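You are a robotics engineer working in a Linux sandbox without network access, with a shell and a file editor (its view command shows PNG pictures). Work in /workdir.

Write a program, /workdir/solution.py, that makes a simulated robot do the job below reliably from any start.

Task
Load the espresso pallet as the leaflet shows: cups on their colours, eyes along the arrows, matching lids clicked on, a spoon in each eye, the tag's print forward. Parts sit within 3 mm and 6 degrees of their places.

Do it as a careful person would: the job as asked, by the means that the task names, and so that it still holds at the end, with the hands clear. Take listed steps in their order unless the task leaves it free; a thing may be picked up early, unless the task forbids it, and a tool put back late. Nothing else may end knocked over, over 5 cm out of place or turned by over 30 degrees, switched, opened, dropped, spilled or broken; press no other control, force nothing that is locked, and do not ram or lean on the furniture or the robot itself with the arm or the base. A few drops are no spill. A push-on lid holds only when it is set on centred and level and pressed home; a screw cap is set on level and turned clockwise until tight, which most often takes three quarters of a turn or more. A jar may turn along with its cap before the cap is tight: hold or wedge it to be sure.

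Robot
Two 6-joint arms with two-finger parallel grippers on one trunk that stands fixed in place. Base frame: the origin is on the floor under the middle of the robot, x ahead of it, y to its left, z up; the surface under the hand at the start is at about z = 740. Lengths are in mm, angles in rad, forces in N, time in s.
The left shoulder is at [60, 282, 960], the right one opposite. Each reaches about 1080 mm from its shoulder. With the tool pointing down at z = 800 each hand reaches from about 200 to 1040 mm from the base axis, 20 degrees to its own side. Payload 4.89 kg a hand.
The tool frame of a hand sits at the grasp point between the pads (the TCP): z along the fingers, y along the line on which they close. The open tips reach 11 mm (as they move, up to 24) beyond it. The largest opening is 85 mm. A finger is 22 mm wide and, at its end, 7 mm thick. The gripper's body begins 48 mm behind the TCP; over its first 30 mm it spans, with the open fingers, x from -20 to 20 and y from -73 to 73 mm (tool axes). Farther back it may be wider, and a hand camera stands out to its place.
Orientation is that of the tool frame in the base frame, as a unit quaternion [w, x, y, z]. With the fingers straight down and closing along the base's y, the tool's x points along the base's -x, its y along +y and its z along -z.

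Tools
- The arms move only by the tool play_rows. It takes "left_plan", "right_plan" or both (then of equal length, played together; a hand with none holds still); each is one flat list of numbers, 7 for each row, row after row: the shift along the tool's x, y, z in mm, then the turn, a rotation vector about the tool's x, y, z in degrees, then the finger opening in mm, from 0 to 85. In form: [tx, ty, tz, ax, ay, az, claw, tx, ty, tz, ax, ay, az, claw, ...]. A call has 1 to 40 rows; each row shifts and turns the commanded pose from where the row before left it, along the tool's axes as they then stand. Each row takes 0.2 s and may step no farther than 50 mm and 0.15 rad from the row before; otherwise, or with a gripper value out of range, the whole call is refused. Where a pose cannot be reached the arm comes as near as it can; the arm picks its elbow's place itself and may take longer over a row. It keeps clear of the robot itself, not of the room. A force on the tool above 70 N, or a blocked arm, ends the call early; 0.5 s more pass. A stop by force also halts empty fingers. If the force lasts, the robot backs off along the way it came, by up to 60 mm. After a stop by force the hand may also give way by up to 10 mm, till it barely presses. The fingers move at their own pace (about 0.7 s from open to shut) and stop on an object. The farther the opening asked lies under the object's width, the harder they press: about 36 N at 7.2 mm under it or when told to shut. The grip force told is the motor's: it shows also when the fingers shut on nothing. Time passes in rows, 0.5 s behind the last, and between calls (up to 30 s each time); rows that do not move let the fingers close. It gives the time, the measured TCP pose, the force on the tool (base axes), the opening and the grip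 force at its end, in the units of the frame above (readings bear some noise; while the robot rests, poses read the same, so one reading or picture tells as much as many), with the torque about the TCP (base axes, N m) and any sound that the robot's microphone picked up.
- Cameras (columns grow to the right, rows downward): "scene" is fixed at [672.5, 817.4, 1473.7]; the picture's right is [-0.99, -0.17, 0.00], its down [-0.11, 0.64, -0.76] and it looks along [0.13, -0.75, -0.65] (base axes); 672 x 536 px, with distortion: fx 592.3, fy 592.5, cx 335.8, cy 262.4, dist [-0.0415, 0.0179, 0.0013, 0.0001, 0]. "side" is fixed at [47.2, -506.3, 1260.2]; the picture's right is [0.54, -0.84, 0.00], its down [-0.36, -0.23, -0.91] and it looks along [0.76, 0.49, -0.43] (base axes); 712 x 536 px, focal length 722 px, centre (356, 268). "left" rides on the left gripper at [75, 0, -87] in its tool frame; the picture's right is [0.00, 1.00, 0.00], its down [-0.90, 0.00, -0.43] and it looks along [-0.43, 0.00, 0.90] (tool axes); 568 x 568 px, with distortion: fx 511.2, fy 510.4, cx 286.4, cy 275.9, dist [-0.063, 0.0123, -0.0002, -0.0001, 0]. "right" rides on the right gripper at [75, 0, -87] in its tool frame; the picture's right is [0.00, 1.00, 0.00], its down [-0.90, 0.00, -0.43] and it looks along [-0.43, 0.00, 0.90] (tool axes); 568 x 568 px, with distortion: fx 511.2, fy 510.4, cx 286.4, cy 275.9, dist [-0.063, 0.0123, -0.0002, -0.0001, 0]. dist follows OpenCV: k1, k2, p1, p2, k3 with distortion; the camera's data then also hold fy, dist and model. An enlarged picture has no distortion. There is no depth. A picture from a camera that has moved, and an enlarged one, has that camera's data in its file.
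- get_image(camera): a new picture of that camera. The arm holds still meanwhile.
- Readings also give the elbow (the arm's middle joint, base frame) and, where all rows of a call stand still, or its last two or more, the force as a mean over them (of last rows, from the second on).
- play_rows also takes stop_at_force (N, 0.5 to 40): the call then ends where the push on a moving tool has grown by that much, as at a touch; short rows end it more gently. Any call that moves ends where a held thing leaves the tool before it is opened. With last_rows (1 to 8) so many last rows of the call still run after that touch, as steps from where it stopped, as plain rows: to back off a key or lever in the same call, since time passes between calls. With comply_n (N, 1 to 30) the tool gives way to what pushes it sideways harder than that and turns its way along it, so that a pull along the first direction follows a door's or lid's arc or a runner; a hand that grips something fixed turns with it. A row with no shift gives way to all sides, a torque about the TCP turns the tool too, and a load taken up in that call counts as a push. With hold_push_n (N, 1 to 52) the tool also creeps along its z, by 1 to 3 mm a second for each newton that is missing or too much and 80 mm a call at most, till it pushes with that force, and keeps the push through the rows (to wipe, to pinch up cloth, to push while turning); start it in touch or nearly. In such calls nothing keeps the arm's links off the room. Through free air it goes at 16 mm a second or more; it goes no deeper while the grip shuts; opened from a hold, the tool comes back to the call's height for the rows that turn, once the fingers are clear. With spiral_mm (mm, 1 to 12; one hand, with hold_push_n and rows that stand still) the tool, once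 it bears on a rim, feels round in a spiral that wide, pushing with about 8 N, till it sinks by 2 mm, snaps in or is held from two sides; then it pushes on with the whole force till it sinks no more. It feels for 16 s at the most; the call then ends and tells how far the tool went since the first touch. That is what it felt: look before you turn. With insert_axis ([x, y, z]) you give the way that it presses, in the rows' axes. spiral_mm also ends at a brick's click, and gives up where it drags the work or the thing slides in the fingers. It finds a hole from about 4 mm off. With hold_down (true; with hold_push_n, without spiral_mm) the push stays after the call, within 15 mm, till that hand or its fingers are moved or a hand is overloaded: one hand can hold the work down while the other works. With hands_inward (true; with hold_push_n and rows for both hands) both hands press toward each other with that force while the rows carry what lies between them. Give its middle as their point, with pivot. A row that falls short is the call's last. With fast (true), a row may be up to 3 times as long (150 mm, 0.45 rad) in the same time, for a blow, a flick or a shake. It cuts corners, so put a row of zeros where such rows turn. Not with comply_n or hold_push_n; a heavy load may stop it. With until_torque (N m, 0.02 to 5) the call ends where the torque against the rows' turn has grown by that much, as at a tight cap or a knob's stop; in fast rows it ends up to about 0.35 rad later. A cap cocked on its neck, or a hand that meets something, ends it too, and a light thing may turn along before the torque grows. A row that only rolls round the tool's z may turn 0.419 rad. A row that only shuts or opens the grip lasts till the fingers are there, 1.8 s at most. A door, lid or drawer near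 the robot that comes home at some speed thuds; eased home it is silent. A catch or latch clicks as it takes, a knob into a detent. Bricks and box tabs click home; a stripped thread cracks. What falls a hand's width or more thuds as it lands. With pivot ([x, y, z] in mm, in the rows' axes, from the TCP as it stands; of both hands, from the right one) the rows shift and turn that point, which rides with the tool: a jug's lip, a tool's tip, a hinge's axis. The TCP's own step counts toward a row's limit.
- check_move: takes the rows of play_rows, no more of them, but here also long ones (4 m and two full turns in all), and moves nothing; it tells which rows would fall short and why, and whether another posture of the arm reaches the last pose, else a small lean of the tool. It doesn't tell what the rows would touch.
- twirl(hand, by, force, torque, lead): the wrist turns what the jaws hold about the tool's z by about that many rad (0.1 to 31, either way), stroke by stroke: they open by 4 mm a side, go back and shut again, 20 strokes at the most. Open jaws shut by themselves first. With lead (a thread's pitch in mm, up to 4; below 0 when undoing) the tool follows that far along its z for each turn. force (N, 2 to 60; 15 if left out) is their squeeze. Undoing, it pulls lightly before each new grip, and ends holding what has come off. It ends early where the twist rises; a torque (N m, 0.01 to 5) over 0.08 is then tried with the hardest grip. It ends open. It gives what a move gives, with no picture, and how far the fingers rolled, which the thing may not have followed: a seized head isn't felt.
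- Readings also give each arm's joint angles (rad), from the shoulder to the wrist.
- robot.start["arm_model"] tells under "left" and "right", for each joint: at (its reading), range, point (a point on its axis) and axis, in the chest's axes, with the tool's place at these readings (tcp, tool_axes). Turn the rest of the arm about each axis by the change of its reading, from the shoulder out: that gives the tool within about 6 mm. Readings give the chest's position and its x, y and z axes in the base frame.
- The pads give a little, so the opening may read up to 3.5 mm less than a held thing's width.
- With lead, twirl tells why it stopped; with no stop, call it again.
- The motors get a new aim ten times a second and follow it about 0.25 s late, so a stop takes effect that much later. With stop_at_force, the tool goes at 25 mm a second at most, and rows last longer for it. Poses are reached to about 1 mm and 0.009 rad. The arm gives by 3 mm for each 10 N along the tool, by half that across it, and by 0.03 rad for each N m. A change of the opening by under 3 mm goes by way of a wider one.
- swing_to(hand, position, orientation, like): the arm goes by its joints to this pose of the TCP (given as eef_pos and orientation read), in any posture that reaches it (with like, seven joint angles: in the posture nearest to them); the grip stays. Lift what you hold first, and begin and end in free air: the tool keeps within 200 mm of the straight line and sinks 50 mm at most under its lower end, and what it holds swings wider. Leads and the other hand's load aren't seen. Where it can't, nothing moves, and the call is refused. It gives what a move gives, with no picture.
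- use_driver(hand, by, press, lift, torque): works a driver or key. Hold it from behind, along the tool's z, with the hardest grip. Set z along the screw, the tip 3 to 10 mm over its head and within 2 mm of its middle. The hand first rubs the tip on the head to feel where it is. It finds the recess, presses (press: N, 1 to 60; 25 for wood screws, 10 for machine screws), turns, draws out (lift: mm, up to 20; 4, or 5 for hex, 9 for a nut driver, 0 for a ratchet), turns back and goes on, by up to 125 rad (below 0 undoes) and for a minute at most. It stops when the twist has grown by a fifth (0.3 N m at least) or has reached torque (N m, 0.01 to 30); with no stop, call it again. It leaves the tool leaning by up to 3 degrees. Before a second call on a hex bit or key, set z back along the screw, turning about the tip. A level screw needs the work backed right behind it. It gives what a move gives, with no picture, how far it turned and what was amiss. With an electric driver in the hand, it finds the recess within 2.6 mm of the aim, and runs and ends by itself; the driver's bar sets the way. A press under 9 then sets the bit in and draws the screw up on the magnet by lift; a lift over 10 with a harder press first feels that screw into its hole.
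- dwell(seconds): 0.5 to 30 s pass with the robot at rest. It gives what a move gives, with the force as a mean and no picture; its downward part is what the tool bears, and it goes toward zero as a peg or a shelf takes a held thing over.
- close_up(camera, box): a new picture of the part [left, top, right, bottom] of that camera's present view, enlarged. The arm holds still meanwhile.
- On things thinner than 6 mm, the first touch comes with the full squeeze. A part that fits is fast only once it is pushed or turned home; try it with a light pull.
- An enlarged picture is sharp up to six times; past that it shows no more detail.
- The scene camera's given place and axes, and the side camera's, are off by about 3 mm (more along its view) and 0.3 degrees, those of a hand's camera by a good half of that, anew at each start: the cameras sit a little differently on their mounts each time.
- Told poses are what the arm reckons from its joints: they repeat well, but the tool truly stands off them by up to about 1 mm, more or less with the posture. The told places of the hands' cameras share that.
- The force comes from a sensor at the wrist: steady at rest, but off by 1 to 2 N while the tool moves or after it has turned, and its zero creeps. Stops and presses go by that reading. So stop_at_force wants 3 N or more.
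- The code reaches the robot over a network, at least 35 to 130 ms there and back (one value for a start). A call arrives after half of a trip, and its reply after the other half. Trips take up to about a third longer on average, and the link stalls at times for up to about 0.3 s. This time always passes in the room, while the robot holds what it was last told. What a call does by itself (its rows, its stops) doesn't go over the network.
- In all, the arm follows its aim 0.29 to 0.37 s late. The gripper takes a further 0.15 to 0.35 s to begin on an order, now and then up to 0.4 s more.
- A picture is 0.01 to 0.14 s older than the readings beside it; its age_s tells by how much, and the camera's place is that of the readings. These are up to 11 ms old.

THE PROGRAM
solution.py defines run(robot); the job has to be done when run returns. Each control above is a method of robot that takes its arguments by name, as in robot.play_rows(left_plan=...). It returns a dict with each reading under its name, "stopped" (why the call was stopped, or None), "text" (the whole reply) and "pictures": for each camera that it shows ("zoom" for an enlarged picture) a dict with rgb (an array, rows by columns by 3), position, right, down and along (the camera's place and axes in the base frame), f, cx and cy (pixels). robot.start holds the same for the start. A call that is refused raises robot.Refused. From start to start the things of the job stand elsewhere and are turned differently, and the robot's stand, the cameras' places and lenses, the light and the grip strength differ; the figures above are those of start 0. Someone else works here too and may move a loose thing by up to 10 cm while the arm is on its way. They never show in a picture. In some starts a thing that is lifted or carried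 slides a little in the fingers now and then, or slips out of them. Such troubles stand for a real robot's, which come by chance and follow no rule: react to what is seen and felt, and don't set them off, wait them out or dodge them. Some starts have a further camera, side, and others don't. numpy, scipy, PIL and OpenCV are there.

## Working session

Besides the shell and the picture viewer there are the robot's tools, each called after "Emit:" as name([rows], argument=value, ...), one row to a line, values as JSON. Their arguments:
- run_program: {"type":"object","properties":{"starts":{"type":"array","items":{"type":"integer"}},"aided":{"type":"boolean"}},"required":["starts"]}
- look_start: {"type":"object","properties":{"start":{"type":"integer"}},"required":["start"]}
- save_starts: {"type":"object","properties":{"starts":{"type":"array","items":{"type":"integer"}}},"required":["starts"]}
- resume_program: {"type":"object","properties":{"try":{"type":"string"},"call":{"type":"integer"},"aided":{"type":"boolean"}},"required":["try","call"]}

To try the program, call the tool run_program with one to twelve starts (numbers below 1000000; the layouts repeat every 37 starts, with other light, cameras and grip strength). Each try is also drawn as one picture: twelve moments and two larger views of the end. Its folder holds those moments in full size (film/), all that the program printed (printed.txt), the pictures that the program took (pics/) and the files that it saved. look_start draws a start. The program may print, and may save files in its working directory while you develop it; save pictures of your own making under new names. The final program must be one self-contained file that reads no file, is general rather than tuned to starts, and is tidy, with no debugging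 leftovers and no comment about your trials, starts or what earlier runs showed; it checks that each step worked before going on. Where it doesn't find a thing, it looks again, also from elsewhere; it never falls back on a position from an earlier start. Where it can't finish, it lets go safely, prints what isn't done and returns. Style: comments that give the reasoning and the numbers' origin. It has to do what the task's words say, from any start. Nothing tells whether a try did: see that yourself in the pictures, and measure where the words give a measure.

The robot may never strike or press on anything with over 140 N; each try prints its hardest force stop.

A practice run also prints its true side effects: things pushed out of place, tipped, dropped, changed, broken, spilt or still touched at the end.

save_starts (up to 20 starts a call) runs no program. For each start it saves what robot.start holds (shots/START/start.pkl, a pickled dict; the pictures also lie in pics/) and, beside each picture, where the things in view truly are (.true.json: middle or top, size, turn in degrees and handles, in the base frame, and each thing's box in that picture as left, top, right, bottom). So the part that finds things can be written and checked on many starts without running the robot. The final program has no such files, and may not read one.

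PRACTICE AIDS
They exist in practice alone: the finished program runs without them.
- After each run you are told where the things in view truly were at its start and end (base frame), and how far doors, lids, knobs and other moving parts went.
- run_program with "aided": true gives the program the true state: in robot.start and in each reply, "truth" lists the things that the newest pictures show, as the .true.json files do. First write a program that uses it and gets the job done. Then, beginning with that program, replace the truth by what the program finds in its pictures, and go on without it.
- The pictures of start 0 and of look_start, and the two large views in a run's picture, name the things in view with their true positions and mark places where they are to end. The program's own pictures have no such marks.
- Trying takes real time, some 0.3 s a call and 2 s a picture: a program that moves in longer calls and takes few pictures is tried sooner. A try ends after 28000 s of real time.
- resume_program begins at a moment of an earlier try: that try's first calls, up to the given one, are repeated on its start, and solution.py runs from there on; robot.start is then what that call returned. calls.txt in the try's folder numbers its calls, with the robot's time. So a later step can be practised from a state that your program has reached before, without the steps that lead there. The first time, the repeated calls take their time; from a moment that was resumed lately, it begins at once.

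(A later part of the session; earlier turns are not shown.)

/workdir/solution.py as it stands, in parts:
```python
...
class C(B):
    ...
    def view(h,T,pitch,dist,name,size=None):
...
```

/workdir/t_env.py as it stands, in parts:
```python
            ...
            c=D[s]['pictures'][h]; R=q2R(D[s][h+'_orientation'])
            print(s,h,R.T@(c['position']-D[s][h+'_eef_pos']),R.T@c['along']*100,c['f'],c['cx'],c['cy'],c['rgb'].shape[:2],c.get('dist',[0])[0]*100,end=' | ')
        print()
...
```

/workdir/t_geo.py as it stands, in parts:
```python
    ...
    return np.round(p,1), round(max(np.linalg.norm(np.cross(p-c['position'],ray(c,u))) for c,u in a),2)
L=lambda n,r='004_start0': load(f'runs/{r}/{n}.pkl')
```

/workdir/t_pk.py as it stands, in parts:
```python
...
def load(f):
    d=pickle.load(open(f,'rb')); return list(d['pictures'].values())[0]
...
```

View /workdir/v/a.png

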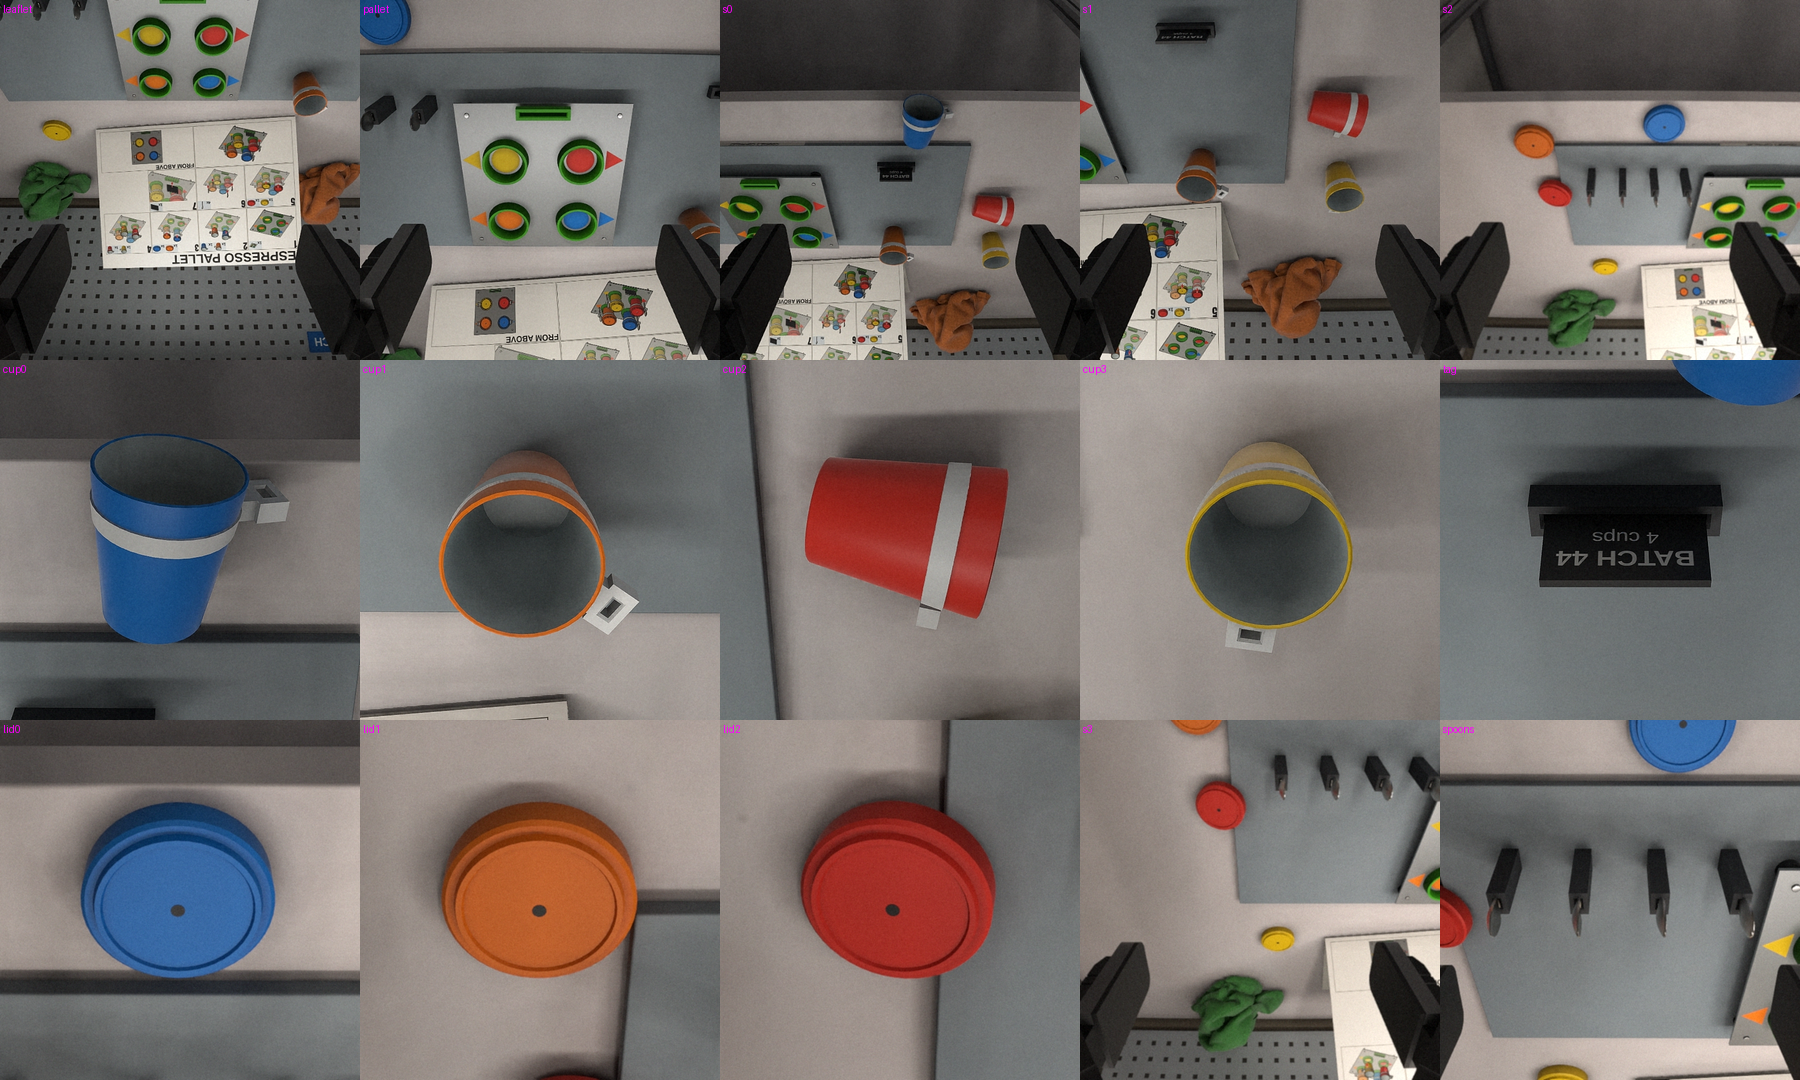

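```bash
cd /workdir; cat > dev/p1_geometry.py <<'E'
"""Load the espresso pallet in the leaflet's order.

Back cups, their lids, front cups, their lids, four spoons, the tag.

Every part is found by fitting its outline to the hand cameras' pictures. A small planner then
picks the arm and the grip that suit both ends of the move; where none does (a toppled cup, a
part at the end of the reach) the part is set down on the way and taken again. After every move
the part is looked at, and whatever is not in its place is simply moved again.

Lengths are in mm and poses are 4 x 4 matrices. The sizes of parts, board and gripper were
measured by triangulation in enlarged pictures, those of the arms come from arm_model.
"""
import cv2
import numpy as np
from scipy.spatial.transform import Rotation

X, Y, Z = np.eye(3)


# ---------------------------------------------------------------- poses and solids

def turn(axis, degrees):
    """The pose that turns about an axis through the origin."""
    return pose(rotation=Rotation.from_rotvec(np.radians(degrees) * unit(axis)).as_matrix())


def pose(position=(0, 0, 0), rotation=None):
    result = np.eye(4)
    result[:3, 3] = position
    if rotation is not None:
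        result[:3, :3] = rotation
    return result


def shift(x, y, z):
    return pose((x, y, z))


def inv(frame):
    return np.linalg.inv(frame)


def apply(frame, points):
    return np.asarray(points, float) @ frame[:3, :3].T + frame[:3, 3]


def length(vectors):
    return np.linalg.norm(vectors, axis=-1)


def unit(vectors):
    vectors = np.asarray(vectors, float)
    return vectors / np.maximum(length(vectors), 1e-9)[..., None]


def angle(a, b):
    return np.degrees(np.arccos(np.clip(unit(a) @ unit(b), -1, 1)))


def rotation_vector(frame):
    return Rotation.from_matrix(frame[:3, :3]).as_rotvec()


def heading(frame):
    return np.degrees(np.arctan2(frame[1, 0], frame[0, 0]))


def tilt(frame):
    return angle(frame[:3, 2], Z)


def aligned(frame, direction, about=(0, 0, 0)):
    """The frame turned the shortest way, about its own point, till its z has this direction."""
    axis = np.cross(frame[:3, 2], direction)
    centre = pose(apply(frame, about))
    axis = axis if length(axis) > 1e-9 else frame[:3, 0]
    return centre @ turn(axis, angle(frame[:3, 2], direction)) @ inv(centre) @ frame


def blend(a, b, share):
    step = Rotation.from_rotvec(share * rotation_vector(inv(a) @ b)).as_matrix()
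    return pose(a[:3, 3] + share * (b[:3, 3] - a[:3, 3]), a[:3, :3] @ step)


def circle(radius, z, count=48):
    a = np.arange(count) * 2 * np.pi / count
    return np.stack([radius * np.cos(a), radius * np.sin(a), np.full(count, float(z))], 1)


def grid(xs, ys, zs):
    return np.stack(np.meshgrid(xs, ys, zs, indexing="ij"), -1).reshape(-1, 3).astype(float)


class Solid:
    """A box (x, y and z ranges) or, with radii, a cone about z; frame places it."""

    def __init__(self, x, y, z, radii=None, frame=None):
        self.low, self.high = np.array([x, y, z], float).T
        self.radii = radii
        self.frame = np.eye(4) if frame is None else frame
        self.back = inv(self.frame)
        self.centre = apply(self.frame, (self.low + self.high) / 2)
        self.reach = length(self.high - self.low) / 2

    def at(self, frame):
        return Solid(*zip(self.low, self.high), self.radii, frame @ self.frame)

    def radius(self, z):
        share = (z - self.low[2]) / (self.high[2] - self.low[2])
        return self.radii[0] + share * (self.radii[1] - self.radii[0])

    def distance(self, points):
        """Signed distance of each point from the surface."""
        p = apply(self.back, points)
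        out = np.maximum(self.low - p, p - self.high)
        if self.radii:
            wall = self.radius(np.clip(p[..., 2], self.low[2], self.high[2]))
            out = np.stack([np.hypot(p[..., 0], p[..., 1]) - wall, out[..., 2]], -1)
        return length(np.maximum(out, 0)) + np.minimum(out.max(-1), 0)

    def hides(self, points, eye, skin=0.35):
        """Which points lie behind it; the skin keeps a solid from hiding its own edges."""
        p = apply(self.back, points)
        way = apply(self.back, eye) - p
        way[np.abs(way) < 1e-9] = 1e-9
        a, b = (self.low + skin - p) / way, (self.high - skin - p) / way
        first = np.maximum(np.minimum(a, b).max(1), 0)
        last = np.minimum(np.maximum(a, b).min(1), 1)
        hit = first < last
        if self.radii:
            nearest = -(p[:, :2] * way[:, :2]).sum(1) / (way[:, :2] ** 2).sum(1)
            times = np.stack([first, last, np.minimum(np.maximum(nearest, first), last)])
            q = p + times[..., None] * way
            hit &= (np.hypot(q[..., 0], q[..., 1]) < self.radius(q[..., 2]) - skin).any(0)
        return hit

    def corners(self):
        if self.radii:
            points = np.vstack([circle(self.radii[0], self.low[2], 24),
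                                circle(self.radii[1], self.high[2], 24)])
        else:
            points = grid(*zip(self.low, self.high))
        return apply(self.frame, points)


def cone(z, radii, frame=None):
    r = max(radii)
    return Solid((-r, r), (-r, r), z, radii, frame)


def slab(half_x, half_y, z, frame=None):
    return Solid((-half_x, half_x), (-half_y, half_y), z, None, frame)


# ---------------------------------------------------------------- the parts and the bench

# Cup: origin in the middle of its foot, x toward the eye.
CUP_HEIGHT, CUP_FOOT, CUP_RIM, CUP_WALL = 62.0, 18.6, 26.4, 1.25
BAND = (42.6, 49.2)
EYE_SLOT, EYE_TOP = 38.1, 50.0
CUP_BODY = cone((0, CUP_HEIGHT), (CUP_FOOT, CUP_RIM))
EYE = Solid((32.3, 43.9), (-8.5, 8.5), (42, EYE_TOP))
EYE_NECK = Solid((24, 32.3), (-5.9, 5.9), (42, EYE_TOP))
# Lid: origin in the middle of its lower edge, which sits 54 mm up the cup once it is home.
LID_RADIUS, LID_SKIRT, LID_DOT, LID_SEAT = 30.3, 10.5, 13.2, 54.0
LID_BODY = cone((0, LID_SKIRT), (LID_RADIUS, LID_RADIUS))
LID_CROWN = cone((LID_SKIRT, 14), (26.1, 26.1))
# Spoon: origin at the handle's end, flat along x. It hangs by its bowl, 44 mm up the handle.
SPOON_HANDLE, SPOON_BOWL = slab(3, 1, (0, 44)), slab(9.5, 2.6, (44, 70))
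SPOON_HANG = 44.0
# Tag: origin in the middle of its lower edge, the print toward -x.
TAG = slab(1.5, 25, (0, 36))
SHAPES = {"cup": [CUP_BODY, EYE, EYE_NECK], "lid": [LID_BODY, LID_CROWN],
          "spoon": [SPOON_HANDLE, SPOON_BOWL], "tag": [TAG]}
MIDDLES = {"cup": (0, 0, 31), "lid": (0, 0, 7), "spoon": (0, 0, 35), "tag": (0, 0, 18)}

# Pallet: origin in the middle of the plate's top, x toward the back. Arrows point outward.
RINGS = {"blue": (55, 45), "orange": (55, -45), "red": (-35, 45), "yellow": (-35, -45)}
RING_RADIUS, RING_BORE, RING_HEIGHT = 26.3, 23.7, 14.4
SLOT_PLACE = shift(-95, 0, 0)
SLOT = slab(6.5, 30.1, (0, 9.4), SLOT_PLACE)
PLATE = slab(105, 100, (-20, 0))
PALLET = [PLATE, SLOT] + [cone((0, RING_HEIGHT), (RING_RADIUS, RING_RADIUS), shift(x, y, 0))
                          for x, y in RINGS.values()]
# The board with its holders and the table, in the pallet's frame: all are built together.
BOARD_TOP, TABLE_TOP = -20.0, -28.0
BOARD = Solid((-155, 125), (-335, 335), (TABLE_TOP, BOARD_TOP))
TABLE = Solid((-230, 590), (-700, 700), (TABLE_TOP - 40, TABLE_TOP))
SPOON_PLACES = [shift(-100, y, BOARD_TOP + 4) for y in (-130, -180, -230, -280)]
SPOON_HOLDERS = [slab(8.6, 5.8, (-4, SPOON_HANG), place) for place in SPOON_PLACES]
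TAG_PLACE = shift(-115, 220, BOARD_TOP)
TAG_HOLDER = slab(6.5, 30, (0, 9.6), TAG_PLACE)
PLATE_HEIGHT = 740 - TABLE_TOP
# Leaflet: origin in the middle of its lower edge; it leans back, 420 wide and 297 long.
LEAFLET_LEAN = turn(Y, 27)
LEAFLET_SHEET = Solid((0, 4), (-210, 210), (0, 297), None, LEAFLET_LEAN)
LEAFLET = [LEAFLET_SHEET, Solid((0, 120), (-210, 210), (0, 297), None, LEAFLET_LEAN)]

# Hues in degrees; they move by about 4 degrees with the light.
HUES = {"red": 3, "orange": 22, "yellow": 46, "blue": 212, "green": 106}


def ring_place(colour):
    """Where this colour's cup belongs on the pallet, with its eye along the arrow."""
    x, y = RINGS[colour]
    return shift(x, y, 0) @ turn(Z, 90 * np.sign(y))


# ---------------------------------------------------------------- the hand

# The hand camera in the tool frame: columns are the picture's right, its down and its view.
CAMERA = shift(75, 0, -88) @ turn(Y, -25.46) @ turn(Z, 90)


def tip_depth(opening):
    """How far the tips reach beyond the TCP: they ride on 57 mm links, 24 mm out when shut."""
    return np.sqrt(57.15 ** 2 - (opening / 2 - 5.4) ** 2) - 32.6


def finger_solids(opening):
    """Pad, finger and knuckle of both sides, in the tool frame."""
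    tip, w = tip_depth(opening), opening / 2
    side = [Solid((-11, 11), (w, w + 7), (tip - 37.5, tip)),
            Solid((-9, 9), (w + 7, w + 14.5), (tip - 38, tip - 8.5)),
            Solid((-17, 17), (w, w + 33), (tip - 56, tip - 39))]
    return side + [solid.at(turn(Z, 180)) for solid in side]

E
cat > dev/p2_vision.py <<'E'

# ---------------------------------------------------------------- pictures

def tint(rgb, colour):
    """How strongly pixels bear this colour: their saturation, faded out at other hues."""
    hsv = cv2.cvtColor(np.ascontiguousarray(rgb, np.float32), cv2.COLOR_RGB2HSV)
    off = np.abs((hsv[..., 0] - HUES[colour] + 180) % 360 - 180)
    # Red, orange and yellow lie only 20 degrees apart; blue and green have room.
    width = 30 if colour in ("blue", "green") else 13
    gate = np.clip((width - off) / (0.4 * width), 0, 1)
    return hsv[..., 1] * gate * hsv[..., 2] / (hsv[..., 2] + 0.04)


class View:
    """A picture without distortion and its camera; mount corrects a hand camera's told place."""

    def __init__(self, picture, opening=None, mount=None):
        self.f, self.centre = picture["f"], np.array([picture["cx"], picture["cy"]])
        image = np.asarray(picture["rgb"], np.float32) / 255
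        self.size = np.array(image.shape[1::-1])
        if "dist" in picture:
            lens = np.array([[self.f, 0, self.centre[0]],
                             [0, picture.get("fy", self.f), self.centre[1]], [0, 0, 1]])
            ideal = lens.copy()
            ideal[1, 1] = self.f
            maps = cv2.initUndistortRectifyMap(lens, np.array(picture["dist"], float), None,
                                               ideal, image.shape[1::-1], cv2.CV_32FC1)
            image = cv2.remap(image, *maps, cv2.INTER_CUBIC, borderMode=cv2.BORDER_REPLICATE)
        self.image = cv2.GaussianBlur(np.clip(image, 0, 1), (0, 0), 0.8)
        axes = np.stack([picture[name] for name in ("right", "down", "along")], 1)
        self.told = pose(picture["position"], Rotation.from_matrix(axes).as_matrix())
        self.camera = self.told if mount is None else self.told @ mount
        self.eye = self.camera[:3, 3]
        self.tool = self.told @ inv(CAMERA)
        self.fingers = [] if opening is None else [
            solid.at(self.tool) for solid in finger_solids(opening)]
        self.tints = {}

    def local(self, points):
        return (np.asarray(points, float) - self.eye) @ self.camera[:3, :3]

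    def project(self, points):
        p = self.local(points)
        return self.f * p[..., :2] / np.maximum(p[..., 2:], 1) + self.centre

    def on_level(self, pixels, z):
        """The points at this height that these pixels show."""
        xy = (np.asarray(pixels, float) - self.centre) / self.f
        ray = np.concatenate([xy, np.ones_like(xy[..., :1])], -1) @ self.camera[:3, :3].T
        return self.eye + ray * ((z - self.eye[2]) / np.minimum(ray[..., 2:], -1e-3))

    def scale(self, point):
        """Pixels to the millimetre at a point."""
        return self.f / max(self.local(point)[2], 1)

    def shows(self, points, others=(), border=3, skin=0.35):
        points = np.atleast_2d(points)
        pixels = self.project(points)
        seen = ((pixels > border) & (pixels < self.size - border)).all(1)
        for solid in self.fingers:
            seen &= ~solid.hides(points, self.eye, -0.8)
        for solid in others:
            seen &= ~solid.hides(points, self.eye, skin)
        return seen

    def sample(self, pixels):
        pixels = np.ascontiguousarray(pixels, np.float32)
        return cv2.remap(self.image, pixels, None, cv2.INTER_LINEAR,
                         borderMode=cv2.BORDER_REPLICATE)

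    def colours(self, points):
        return self.sample(self.project(points)[None])[0]

    def tint(self, colour):
        if colour not in self.tints:
            self.tints[colour] = tint(self.image, colour)
        return self.tints[colour]

    def cover(self, solids):
        """The mask of what these solids cover."""
        mask = np.zeros(self.image.shape[:2], np.uint8)
        for solid in solids:
            paint(mask, self.project(solid.corners()), 1)
        return mask


def paint(canvas, pixels, value):
    """Fill the hull of these pixels."""
    points = np.round(np.clip(pixels, -3000, 3000) * 16).astype(np.int32)
    cv2.fillConvexPoly(canvas, cv2.convexHull(points), value, shift=4)


# ---------------------------------------------------------------- outlines

# An outline is a list of (points, tangents, outward directions, contrast) in a part's frame.
# The contrast says what lies on the inner side: a colour, "dark", "bright" or "any".

def line_edge(a, b, outward, contrast, spacing=2.5):
    a, b = np.array(a, float), np.array(b, float)
    count = max(2, int(length(b - a) / spacing))
    points = a + ((np.arange(count) + 0.7) / (count + 0.4))[:, None] * (b - a)
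    return points, np.tile(unit(b - a), (count, 1)), np.tile(outward, (count, 1)), contrast


def polygon_edges(corners, contrast, spacing=2.5):
    corners = np.array(corners, float)
    return [line_edge(a, b, unit((a + b) / 2 - corners.mean(0)), contrast, spacing)
            for a, b in zip(corners, np.roll(corners, 1, 0))]


def circle_edge(radius, z, radial, axial, contrast, keep=slice(None), count=48, centre=(0, 0, 0)):
    out = circle(1, 0, count)
    return ((circle(radius, z, count) + centre)[keep], np.cross(Z, out)[keep],
            (radial * out + axial * Z)[keep], contrast)


def box_edges(box, eye, contrast, spacing=2.5, creases=True):
    """A box's edges against the background and, with creases, those between its faces."""
    eye, ends, edges = apply(box.back, eye), (box.low, box.high), []
    for along in range(3):
        i, j = (along + 1) % 3, (along + 2) % 3
        for si, sj in ((0, 0), (0, 1), (1, 0), (1, 1)):
            a, outward = box.low.copy(), np.zeros(3)
            a[i], a[j], outward[i], outward[j] = ends[si][i], ends[sj][j], 2 * si - 1, 2 * sj - 1
            facing = ((eye - a) * outward > 0).sum()
            if facing == 1 or (facing == 2 and creases):
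                b = a.copy()
                b[along] = box.high[along]
                edges.append(line_edge(*apply(box.frame, [a, b]), box.frame[:3, :3] @ outward,
                                       contrast if facing == 1 else "any", spacing))
    return edges


def wall_facing(body, eye, count=48):
    """Where round a cone its wall faces the eye."""
    slope = (body.radii[1] - body.radii[0]) / (body.high[2] - body.low[2])
    normals = circle(1, -slope, count)
    return ((eye - circle(body.radii[0], body.low[2], count)) * normals).sum(1) > 0


def cone_edges(body, eye, colour, spans):
    """A cone's contour: the arcs of both ends, and its two flanks over these heights."""
    wall = wall_facing(body, eye)
    low, high = body.low[2], body.high[2]
    edges = [circle_edge(body.radii[0], low, 1, -1, colour, wall != (eye[2] < low)),
             circle_edge(body.radii[1], high, 1, 1, colour, wall != (eye[2] > high))]
    share = body.radius(eye[2]) / max(np.hypot(eye[0], eye[1]), 1e-6)
    if abs(share) < 1:
        for side in (-1, 1):
            a = np.arctan2(eye[1], eye[0]) + side * np.arccos(share)
            out = np.array([np.cos(a), np.sin(a), 0])
            edges += [line_edge(*(out * body.radius(z) + z * Z for z in span), out, colour, 3.5)
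                      for span in spans]
    return edges


def cup_outline(colour):
    def outline(eye):
        wall = wall_facing(CUP_BODY, eye)
        edges = cone_edges(CUP_BODY, eye, colour, [(1, BAND[0] - 2), (BAND[1] + 2, 61)])
        for z, way in zip(BAND, (1, -1)):
            # The band stands 0.6 mm proud, so its upper corner shows only on the far side.
            proud = 0.6 if (eye[2] - z) * way > 0 else 0.0
            edges.append(circle_edge(CUP_BODY.radius(z) + proud, z, 0.13 * way, way, colour, wall))
        if eye[2] > CUP_HEIGHT + 10:
            edges.append(circle_edge(CUP_RIM - CUP_WALL, CUP_HEIGHT, -1, 0, colour))
        return edges
    return outline


def eye_outline(eye):
    edges = box_edges(EYE, eye, "any", 2) + box_edges(EYE_NECK, eye, "any", 2)
    # Drop the seam between neck and block, and the neck's root in the band.
    edges = [tuple(a[(np.abs(p[:, 1]) > 5.8) | (p[:, 0] > 33)] for a in (p, t, o)) + (c,)
             for p, t, o, c in edges]
    if eye[2] > EYE_TOP + 10:
        mouth = [(EYE_SLOT + 2.8 * i, 4.55 * j, EYE_TOP)
                 for i, j in ((1, 1), (1, -1), (-1, -1), (-1, 1))]
        edges += polygon_edges(mouth, "any", 1.5)
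    return edges


def dot_outline(colour):
    return lambda eye: [circle_edge(2.2, LID_DOT, -1, 0, colour, count=16)]


def lid_outline(colour):
    def outline(eye):
        edges = cone_edges(LID_BODY, eye, colour, [(1, LID_SKIRT - 1)])
        if eye[2] > LID_DOT:
            far = ~wall_facing(LID_CROWN, eye)
            edges += dot_outline(colour)(eye) + [circle_edge(26.1, 14, 1, 1, "any", far)]
        return edges
    return outline


def pallet_outline(eye):
    edges = box_edges(SLOT, eye, "green", 4, creases=False)
    for colour, (x, y) in RINGS.items():
        side = np.sign(y)
        edges += polygon_edges([(x - 13, y + 30 * side, 0), (x + 13, y + 30 * side, 0),
                                (x, y + 52 * side, 0)], colour, 4)
        ring = cone((0, RING_HEIGHT), (RING_RADIUS, RING_RADIUS))
        wall = wall_facing(ring, eye - (x, y, 0), 32)
        edges += [circle_edge(RING_RADIUS, 0, 1, -1, "green", wall, 32, (x, y, 0)),
                  circle_edge(RING_RADIUS, RING_HEIGHT, 1, 1, "green", ~wall, 32, (x, y, 0))]
    return edges


def leaflet_outline(eye):
    corners = [(0, -210, 0), (0, 210, 0), (0, 210, 297), (0, -210, 297)]
    return polygon_edges(apply(LEAFLET_LEAN, corners), "bright", 15)


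def dark_outline(boxes):
    return lambda eye: [edge for box in boxes for edge in box_edges(box, eye, "dark", 3, False)]


# ---------------------------------------------------------------- fitting outlines

def visible_edges(view, outline, frame, own, others):
    """The outline's points that the view shows, with tangents, outward ways and contrasts."""
    eye = apply(inv(frame), view.eye)
    edges = outline(eye)
    points, tangents, outward = (np.vstack([edge[k] for edge in edges]) for k in range(3))
    contrasts = np.concatenate([[edge[3]] * len(edge[0]) for edge in edges])
    seen = view.shows(apply(frame, points), others)
    for solid in own:
        seen &= ~solid.hides(points, eye)
    return points[seen], tangents[seen], outward[seen], contrasts[seen]


def match_edges(view, frame, edges, reach):
    """Search across each edge point, reach pixels either way: normals, offsets and strengths."""
    points, tangents, outward, contrasts = edges
    pixels = view.project(apply(frame, points))
    along = unit(view.project(apply(frame, points + 0.2 * tangents)) - pixels)
    normals = along[:, ::-1] * (1, -1)
    out = view.project(apply(frame, points + 0.2 * outward)) - pixels
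    normals *= np.where((normals * out).sum(1) < 0, -1, 1)[:, None]
    half = int(np.ceil(reach)) + 2
    line = pixels[:, None] + np.arange(-half, half + 1)[:, None] * normals[:, None]
    rgb = sum(view.sample(line + k * along[:, None]) for k in (-1.5, 0, 1.5)) / 3
    # Square roots even out light and shade.
    root = np.sqrt(rgb + 0.01)
    step = root[:, :-2] - root[:, 2:]
    strength = length(step)
    for contrast in set(contrasts) - {"any"}:
        k = contrasts == contrast
        if contrast in HUES:
            share = tint(rgb[k], contrast)
            drop = np.maximum(share[:, :-2] - share[:, 2:], 0)
            strength[k] = np.sqrt(strength[k] * drop) * 0.5
        else:
            strength[k] = np.maximum(step[k].sum(-1) * (0.58 if contrast == "bright" else -0.58), 0)
    offsets = np.arange(2 - half, half - 1)
    left, middle, right = strength[:, :-2], strength[:, 1:-1], strength[:, 2:]
    peaks = np.minimum(middle, 0.15) * (middle >= left) * (middle >= right)
    best = np.argmax(peaks / (1 + 2 * (offsets / reach) ** 2), 1)
    rows = np.arange(len(best))
    a, b, c = left[rows, best], middle[rows, best], right[rows, best]
    fine = np.clip(0.5 * (a - c) / np.minimum(a - 2 * b + c, -1e-6), -0.5, 0.5)
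    # Grain alone gives steps of about 0.015.
    return normals, offsets[best] + fine, np.clip((peaks[rows, best] - 0.018) / 0.025, 0, 1)


def fit(view, outline, start, doubt, reach, middle=(0, 0, 0), own=(), others=(), axes=None):
    """Move a pose till its outline lies on the picture's edges, first searching reach mm.

    doubt holds how far the pose may be off, in mm along and degrees about the axes (the base's,
    if none are given); zero locks a motion. Gives the pose, the share of the edge points that
    were found, and how many were in view.
    """
    axes = np.eye(3) if axes is None else axes[:3, :3]
    doubt = np.maximum(np.array(doubt, float), 1e-3) * np.repeat([1, np.pi / 180], 3)
    frame, total = start, np.zeros(6)
    first = np.clip(reach * view.scale(apply(start, middle)), 2.5, 60)
    for reach in np.concatenate([np.geomspace(first, 2.5, 7), [2.5, 2.5]]):
        edges = visible_edges(view, outline, frame, own, others)
        if len(edges[0]) < 4:
            return start, 0.0, 0
        normals, offsets, strengths = match_edges(view, frame, edges, reach)
        centre, points = apply(frame, middle), apply(frame, edges[0])
        p = view.local(points)
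        pull = np.column_stack([normals, -(normals * p[:, :2]).sum(1) / p[:, 2]])
        pull = (view.f / p[:, 2:] * pull) @ view.camera[:3, :3].T
        slopes = np.hstack([pull @ axes, np.cross(points - centre, pull) @ axes])
        step, spread = np.zeros(6), max(reach / 4, 0.8)
        for loose in (3, 1.5, 1, 1):
            weights = strengths / (1 + ((offsets - slopes @ step) / (loose * spread)) ** 2) ** 2
            weighted = slopes.T * weights / spread ** 2
            step = np.linalg.solve(weighted @ slopes + np.diag(doubt ** -2),
                                   weighted @ offsets - total / doubt ** 2)
        total += step
        spin = Rotation.from_rotvec(axes @ step[3:]).as_matrix()
        frame = pose(centre + axes @ step[:3], spin) @ pose(-centre) @ frame
    return frame, float(np.mean(strengths * (np.abs(offsets) < 1.8))), len(offsets)


def support(view, outline, frame, own=(), others=(), reach=2.5):
    """Share and number of the outline's visible points that lie on edges just as it stands."""
    edges = visible_edges(view, outline, frame, own, others)
    if len(edges[0]) < 4:
        return 0.0, 0
    _, offsets, strengths = match_edges(view, frame, edges, reach)
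    return float(np.mean(strengths * (np.abs(offsets) < 0.75 * reach))), len(offsets)

E
cat > t_lib.py <<'E'
import glob,pickle,json,os,sys
src=''.join(open(f).read() for f in sorted(glob.glob('/workdir/dev/p[0-9]_*.py')))
open('/workdir/built.py','w').write(src)
from built import *
np.set_printoptions(precision=1,suppress=True,linewidth=160)
def loadd(run,name,mount=None):
    d=pickle.load(open(f'/workdir/runs/{run}/{name}.pkl','rb')); return View(list(d['pictures'].values())[0],d.get('w',85),mount),d
def draw(view,outline,frame,own=(),others=(),im=None,z=1):
    if im is None: im=cv2.resize((view.image**.8*255).astype(np.uint8),None,fx=z,fy=z,interpolation=cv2.INTER_CUBIC)
    e=visible_edges(view,outline,frame,own,others)
    if len(e[0]):
        n,o,s=match_edges(view,frame,e,2.5)
        for p,oo,ss in zip(view.project(apply(frame,e[0])),o,s):
            cv2.circle(im,tuple(((p+.5)*z*16-8).astype(int)),int(16*1.3),(0,255,0) if ss>.5 and abs(oo)<1.8 else (255,0,255),-1,cv2.LINE_AA,4)
    return im
def sheet(ims,cols,size,out='/workdir/v/a.png'):
    ims=[cv2.resize(i,(size,size),interpolation=cv2.INTER_AREA) for i in ims]
    while len(ims)%cols: ims.append(ims[0]*0)
    cv2.imwrite(out,np.vstack([np.hstack(ims[i:i+cols]) for i in range(0,len(ims),cols)])[...,::-1])
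RUNS=[os.path.basename(r) for r in sorted(glob.glob('/workdir/runs/007_*'))]
E
cat > t_a.py <<'E'
from t_lib import *
# finger edges: average residual over many starts, and pallet fit vs truth
ims=[]
def pad_outline(opening):
    def outline(eye):
        tip,w=tip_depth(opening),opening/2; E=[]
        for s in (-1,1):
            E+=[line_edge((10.5,s*(w+.5),tip-1),(10.5,s*(w+6.5),tip-1),(1,0,1),'dark',.7),
                line_edge((7,s*w,tip),(-7,s*w,tip),(0,-s,1),'dark',1.5),
                line_edge((11,s*(w+7),tip-3),(11,s*(w+7),tip-12),(1,s,0),'dark',1.5)]
        return E
    return outline
for r in RUNS:
    v,d=loadd(r,'pallet'); T0=pose(d['B']+[15,0,768])
    T,q,n=fit(v,pallet_outline,T0,[5,5,5,0,0,3],4,own=PALLET)
    print(r,'pallet',T[:3,3]-T0[:3,3],round(heading(T),2),round(q,2),n)
    if len(ims)<1: ims.append(draw(v,pallet_outline,T,PALLET,z=2))
v.fingers=[]
im=draw(v,pad_outline(85),v.tool,z=4); ims.append(np.vstack([im[1300:1800,100:600],im[1300:1800,1700:2200]]).repeat(2,1))
for nm in ['cup_a','cup_b','cup_c','cup_d']:
    v,d=loadd('004_start0',nm); T0=shift(795.3,406.8,740)@turn(Z,-79)
    T,q,n=fit(v,cup_outline('blue'),T0,[5,5,5,5,5,0],3,(0,0,31),SHAPES['cup'])
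    T2,q2,n2=fit(v,lambda e:eye_outline(e),T,[0,0,0,0,0,5],1,(0,0,31),SHAPES['cup'])
    print(nm,T[:3,3],tilt(T),q,n,heading(T2),q2,n2)
    ims.append(draw(v,eye_outline,T2,SHAPES['cup'],im=draw(v,cup_outline('blue'),T,SHAPES['cup'],z=2),z=2))
for nm in ['lid_a','lid_b']:
    v,d=loadd('004_start0',nm); T0=shift(891,-281,748)
    T,q,n=fit(v,lid_outline('orange'),T0,[5,5,5,15,15,0],3,(0,0,7),SHAPES['lid'])
    print(nm,T[:3,3],tilt(T),q,n); ims.append(draw(v,lid_outline('orange'),T,SHAPES['lid'],z=2))
v,d=loadd(RUNS[0],'leaflet');T0=pose(d['B']+[215,15,740])@turn(Z,-8)
T,q,n=fit(v,leaflet_outline,T0,[50,50,0,0,0,10],40);print(T[:3,3]-d['B'],heading(T),q,n); ims.append(draw(v,leaflet_outline,T,z=2))
sheet(ims,3,620)
E
python3 t_a.py
```

```text
007_start12 pallet [1.8 0.3 6. ] 0.02 1.0 240
007_start16 pallet [-0.6 -3.6 -2.2] 0.16 0.97 240
007_start20 pallet [-1.3 -0.7  5.5] 0.0 1.0 240
007_start3 pallet [ 0.2  0.5 -0.2] 0.17 1.0 240
007_start36 pallet [-2.  -0.9  3.2] -0.14 0.99 240
007_start43 pallet [ 1.2 -0.3 -0.3] -0.18 1.0 240
007_start51 pallet [-1.1 -1.4  5.2] -0.14 1.0 240
007_start7 pallet [ 1.3  0.3 -0.2] 0.02 0.99 240
007_start9 pallet [-1.6  2.1  3.7] -0.07 1.0 240
cup_a [794.5 407.2 740.4] 0.7248674967373869 1.0 96 -79.06257900221621 0.822857677936554 54
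cup_b [793.9 406.6 740.5] 0.687013276146348 0.705750584602356 150 -79.00623160730359 0.5256891250610352 69
cup_c [796.  407.2 739.2] 0.1926558268062412 0.6486920714378357 164 -79.82255196519124 0.7643376588821411 72
cup_d [790.1 406.2 740.4] 0.8402582979354242 0.6400424242019653 79 -73.95325268809212 0.6114885210990906 74
lid_a [ 891.1 -281.8  744.8] 2.561491383365286 0.8896093964576721 87
lid_b [ 895.2 -281.4  745. ] 0.360529369560639 0.9142941236495972 66
[243.3  11.9 740. ] -5.95353551979775 0.5545551776885986 94
```

View /workdir/v/a.png

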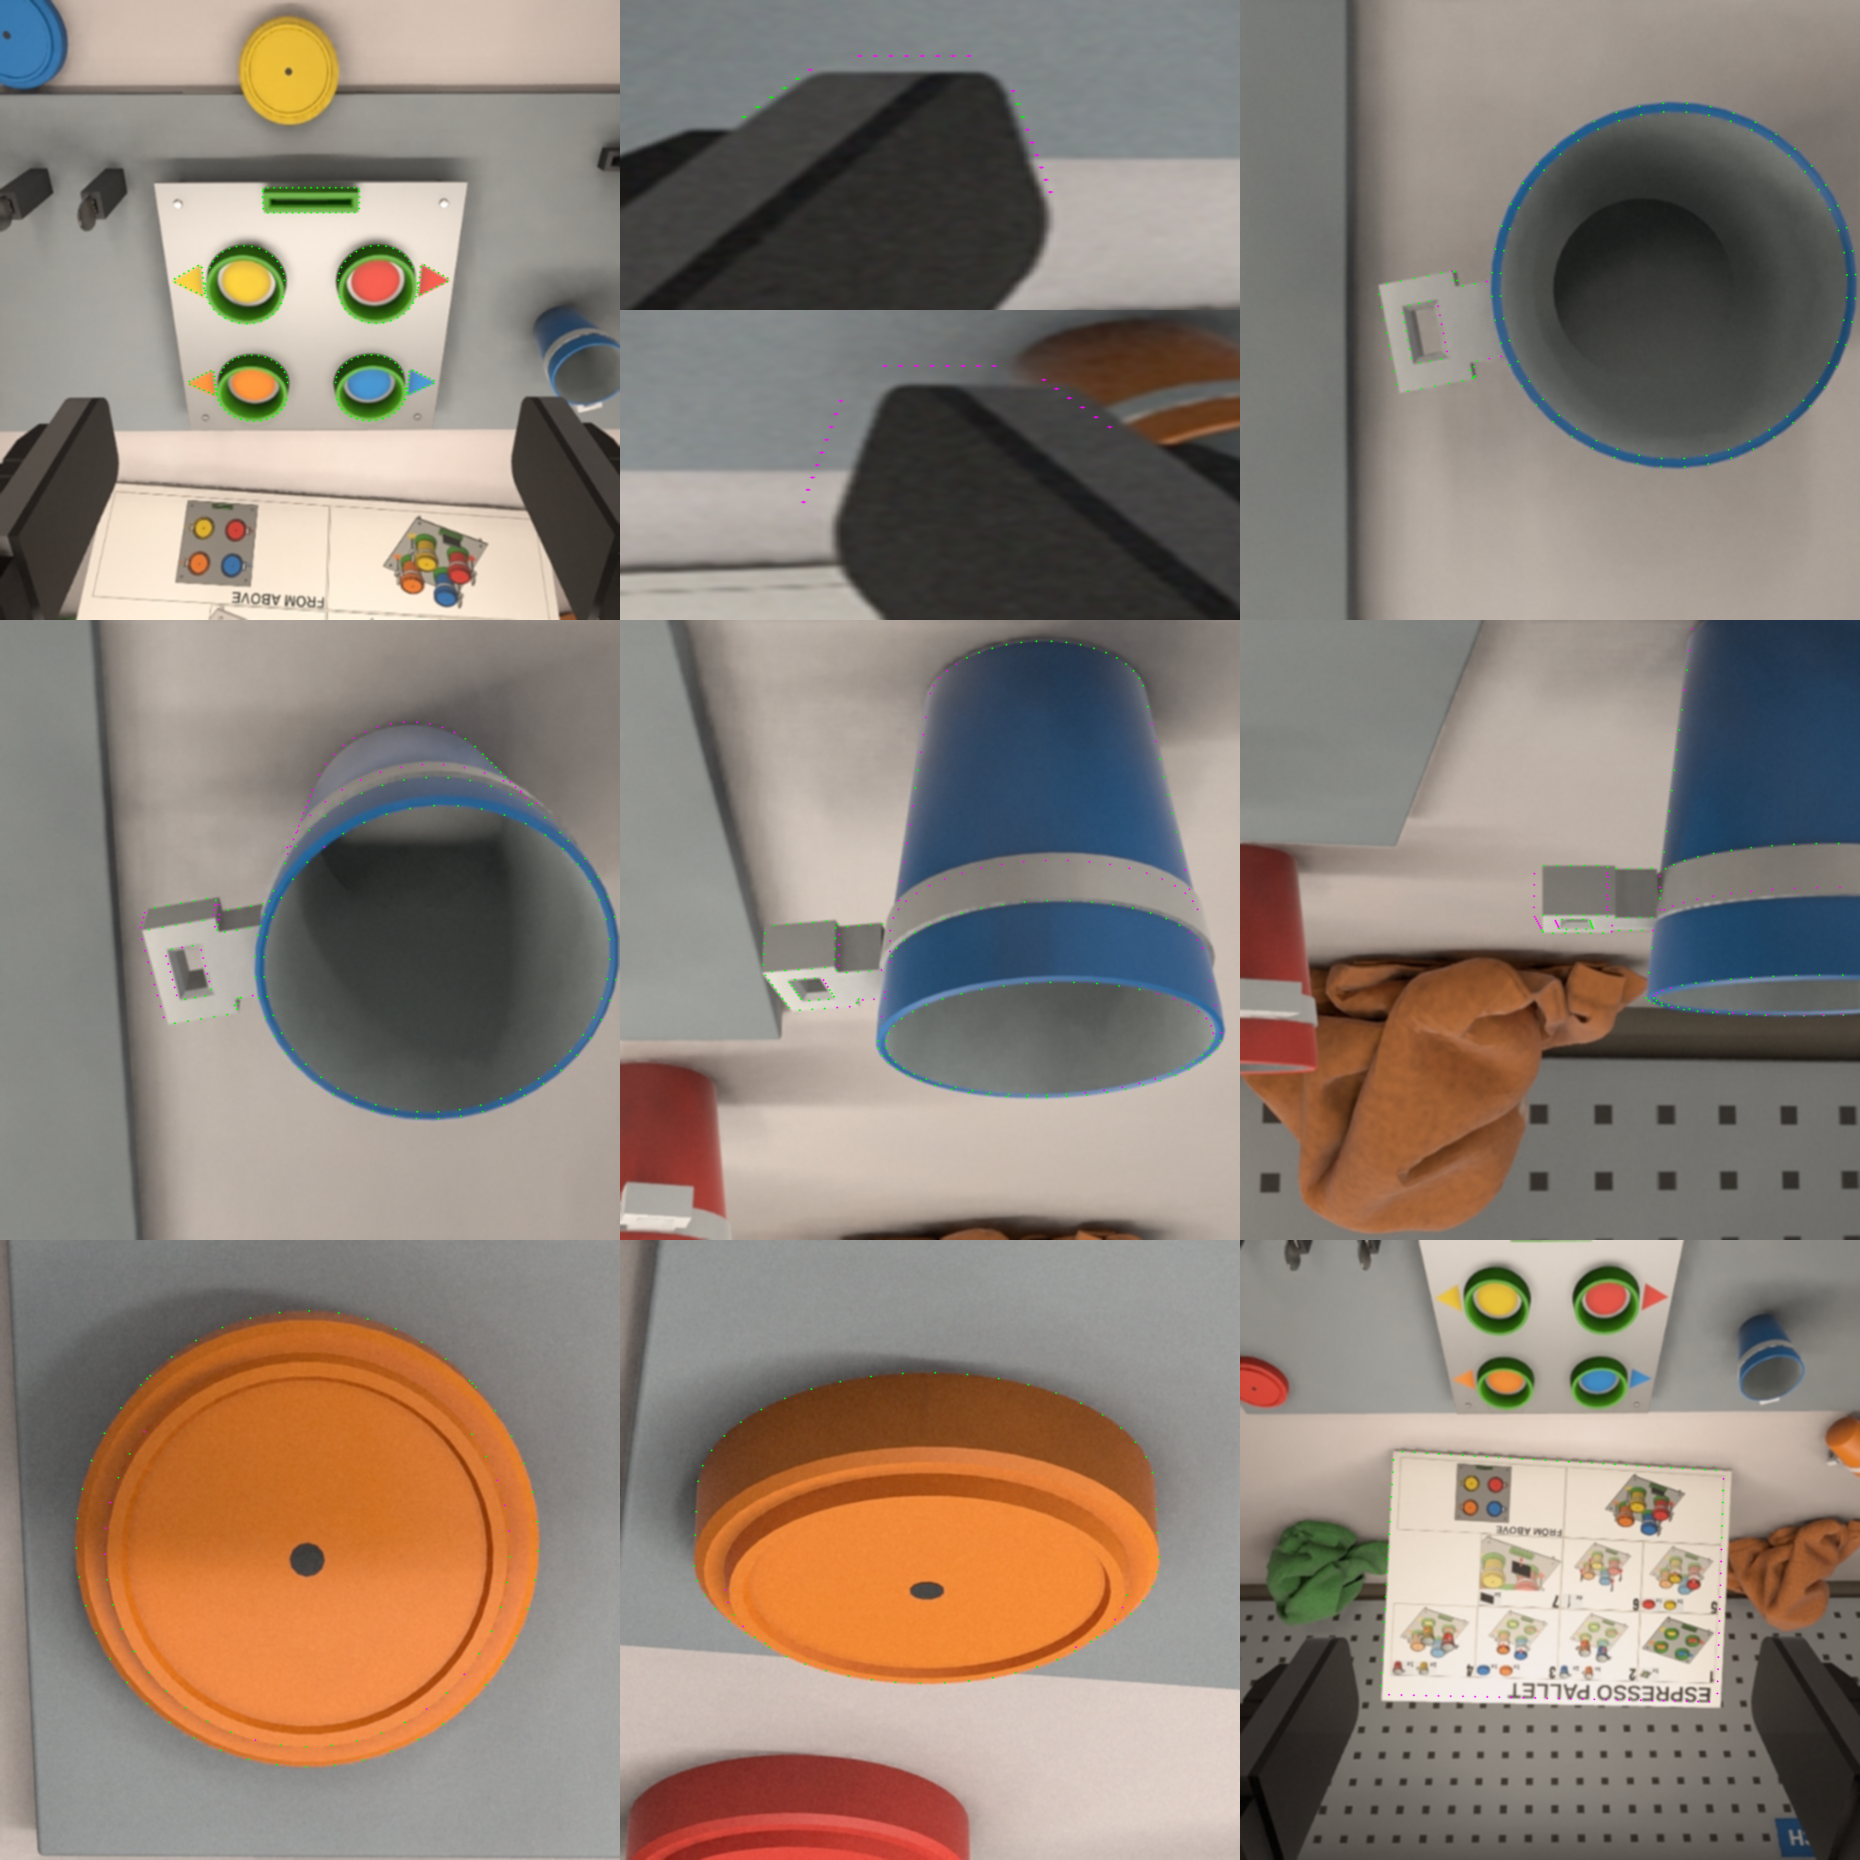

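```bash
cd /workdir; cat > t_a.py <<'E'
from t_lib import *
from scipy.optimize import least_squares
def pad_outline(opening,P):
    def outline(eye):
        tip,w=tip_depth(opening),opening/2; E=[]
        for s in (-1,1):
            E+=[line_edge((P[0],s*(w+1.2),tip-1.5),(P[0],s*(w+6.5),tip-1.5),(1,0,1),'dark',.5),
                line_edge((6,s*(w+P[1]),tip),(-6,s*(w+P[1]),tip),(0,-s,1),'dark',1.),
                line_edge((11,s*(w+P[2]),tip-4),(11,s*(w+P[2]),tip-13),(1,s,0),'dark',1.)]
        return E
    return outline
def groups(v,outline,T,own=(),reach=6):
    eye=apply(inv(T),v.eye); out=[]
    for g in outline(eye):
        e=visible_edges(v,lambda _:[g],T,own,())
        if len(e[0])<2: out.append(np.nan); continue
        n,o,s=match_edges(v,T,e,reach); k=s>.5
        out.append(np.median(o[k])/v.scale(apply(T,e[0][0])) if k.sum()>1 else np.nan)
    return np.array(out)
if __name__=='__main__':
    np.set_printoptions(precision=2)
    P=[10,.7,7.3]
    V=[]
    for s in range(37):
        d=pickle.load(open(f'shots/{s}/start.pkl','rb'))
        for h in ['left','right']: V.append(View(d['pictures'][h]))
    O=[];G=[]
    for v in V:
        T,q,n=fit(v,pad_outline(85,P),v.tool,[3,3,3,.3,.3,.3],5,axes=v.tool)
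        D=inv(v.tool)@T; O.append([*D[:3,3],*np.degrees(rotation_vector(D)),q]); G.append(groups(v,pad_outline(85,P),T))
    O=np.array(O); print(O.mean(0),O.std(0),O.min(0),O.max(0)); print(np.nanmedian(G,0),np.nanstd(G,0))
    print('left',O[::2].mean(0),'right',O[1::2].mean(0))
    for r in RUNS:
        v,d=loadd(r,'pallet'); v.fingers=[]
        T,q,n=fit(v,pad_outline(85,P),v.tool,[3,3,3,.3,.3,.3],5,axes=v.tool); D=inv(v.tool)@T
        T0=pose(d['B']+[15,0,768]); v,d=loadd(r,'pallet')
        Tp,q2,n=fit(v,pallet_outline,T0,[5,5,5,0,0,3],4,own=PALLET)
        e=v.tool[:3,:3].T@(Tp[:3,3]-T0[:3,3])
        print(r,D[:3,3],round(q,2),'pallet in tool axes',e,'diff',e-D[:3,3])
    print(groups(v,pallet_outline,Tp,PALLET))
    for nm in ['cup_a','cup_b','cup_c']:
        v,d=loadd('004_start0',nm); T0=shift(795.3,406.8,740)@turn(Z,-79)
        T,q,n=fit(v,cup_outline('blue'),T0,[3,3,.5,0,0,0],3,(0,0,31),SHAPES['cup'])
        print(nm,T[:3,3],groups(v,cup_outline('blue'),T,SHAPES['cup'],10))
    for nm in ['lid_a','lid_b']:
        v,d=loadd('004_start0',nm); T0=shift(891,-281,748)
        T,q,n=fit(v,lid_outline('orange'),T0,[5,5,0,0,0,0],3,(0,0,7),SHAPES['lid'])
        print(nm,T[:3,3],groups(v,lid_outline('orange'),T,SHAPES['lid'],10))
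E
python3 t_a.py
```

```text
[-0.88  0.11  0.28 -0.01  0.    0.    0.87] [1.21 1.06 1.99 0.11 0.01 0.15 0.1 ] [-3.35 -2.   -3.79 -0.32 -0.03 -0.5   0.5 ] [3.02 2.64 5.13 0.37 0.03 0.52 0.97]
[-0.03  0.04  0.08 -0.04  0.04  0.09] [0.21 0.02 0.22 0.08 0.06 0.19]
left [-0.88  0.09 -0.03  0.02  0.01  0.04  0.87] right [-0.87  0.14  0.59 -0.03  0.   -0.04  0.88]
007_start12 [-1.55  0.43 -2.88] 0.97 pallet in tool axes [-2.33  0.31 -5.78] diff [-0.78 -0.12 -2.9 ]
007_start16 [-0.25 -2.16  2.27] 0.74 pallet in tool axes [ 0.78 -3.58  2.14] diff [ 1.02 -1.42 -0.13]
007_start20 [-0.59  0.16 -2.42] 0.92 pallet in tool axes [ 0.82 -0.68 -5.58] diff [ 1.42 -0.84 -3.16]
007_start3 [-1.09  0.6   1.47] 0.97 pallet in tool axes [-0.18  0.53  0.18] diff [ 0.92 -0.07 -1.29]
007_start36 [ 0.33  0.41 -2.15] 0.97 pallet in tool axes [ 1.69 -0.89 -3.33] diff [ 1.37 -1.3  -1.19]
007_start43 [-2.64  0.3   0.86] 0.97 pallet in tool axes [-1.19 -0.32  0.36] diff [ 1.45 -0.61 -0.49]
007_start51 [ 0.06 -0.87 -2.66] 0.95 pallet in tool axes [ 0.6  -1.42 -5.31] diff [ 0.55 -0.54 -2.65]
007_start7 [-2.03  0.26  0.44] 0.97 pallet in tool axes [-1.28  0.33  0.32] diff [ 0.75  0.07 -0.12]
007_start9 [-0.33  0.6  -1.16] 0.9 pallet in tool axes [ 1.22  2.09 -3.82] diff [ 1.55  1.49 -2.67]
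[-0.16 -0.49  0.07  0.03 -0.5  -0.69 -0.59 -0.95  0.79  0.39 -0.09 -0.31 -0.54  0.65  0.47 -0.29 -0.68 -0.78  0.75  0.43  0.16 -0.64 -0.7   0.64  0.53  0.05]
cup_a [795.2  407.   740.36] [ nan 0.04  nan  nan 0.03]
cup_b [794.51 406.94 740.3 ] [-0.08  0.03  0.02 -0.   -1.01  0.15 -0.6   0.1   0.06]
cup_c [796.   407.1  739.24] [-0.02  0.    0.13  0.53  0.41  0.58 -1.19 -0.11  0.04]
lid_a [ 890.54 -281.39  748.  ] [-0.15 -0.64 -0.55  0.09   nan -0.43]
lid_b [ 889.95 -281.55  748.  ] [-0.29 -0.23 -1.27  0.19   nan -0.16]
```

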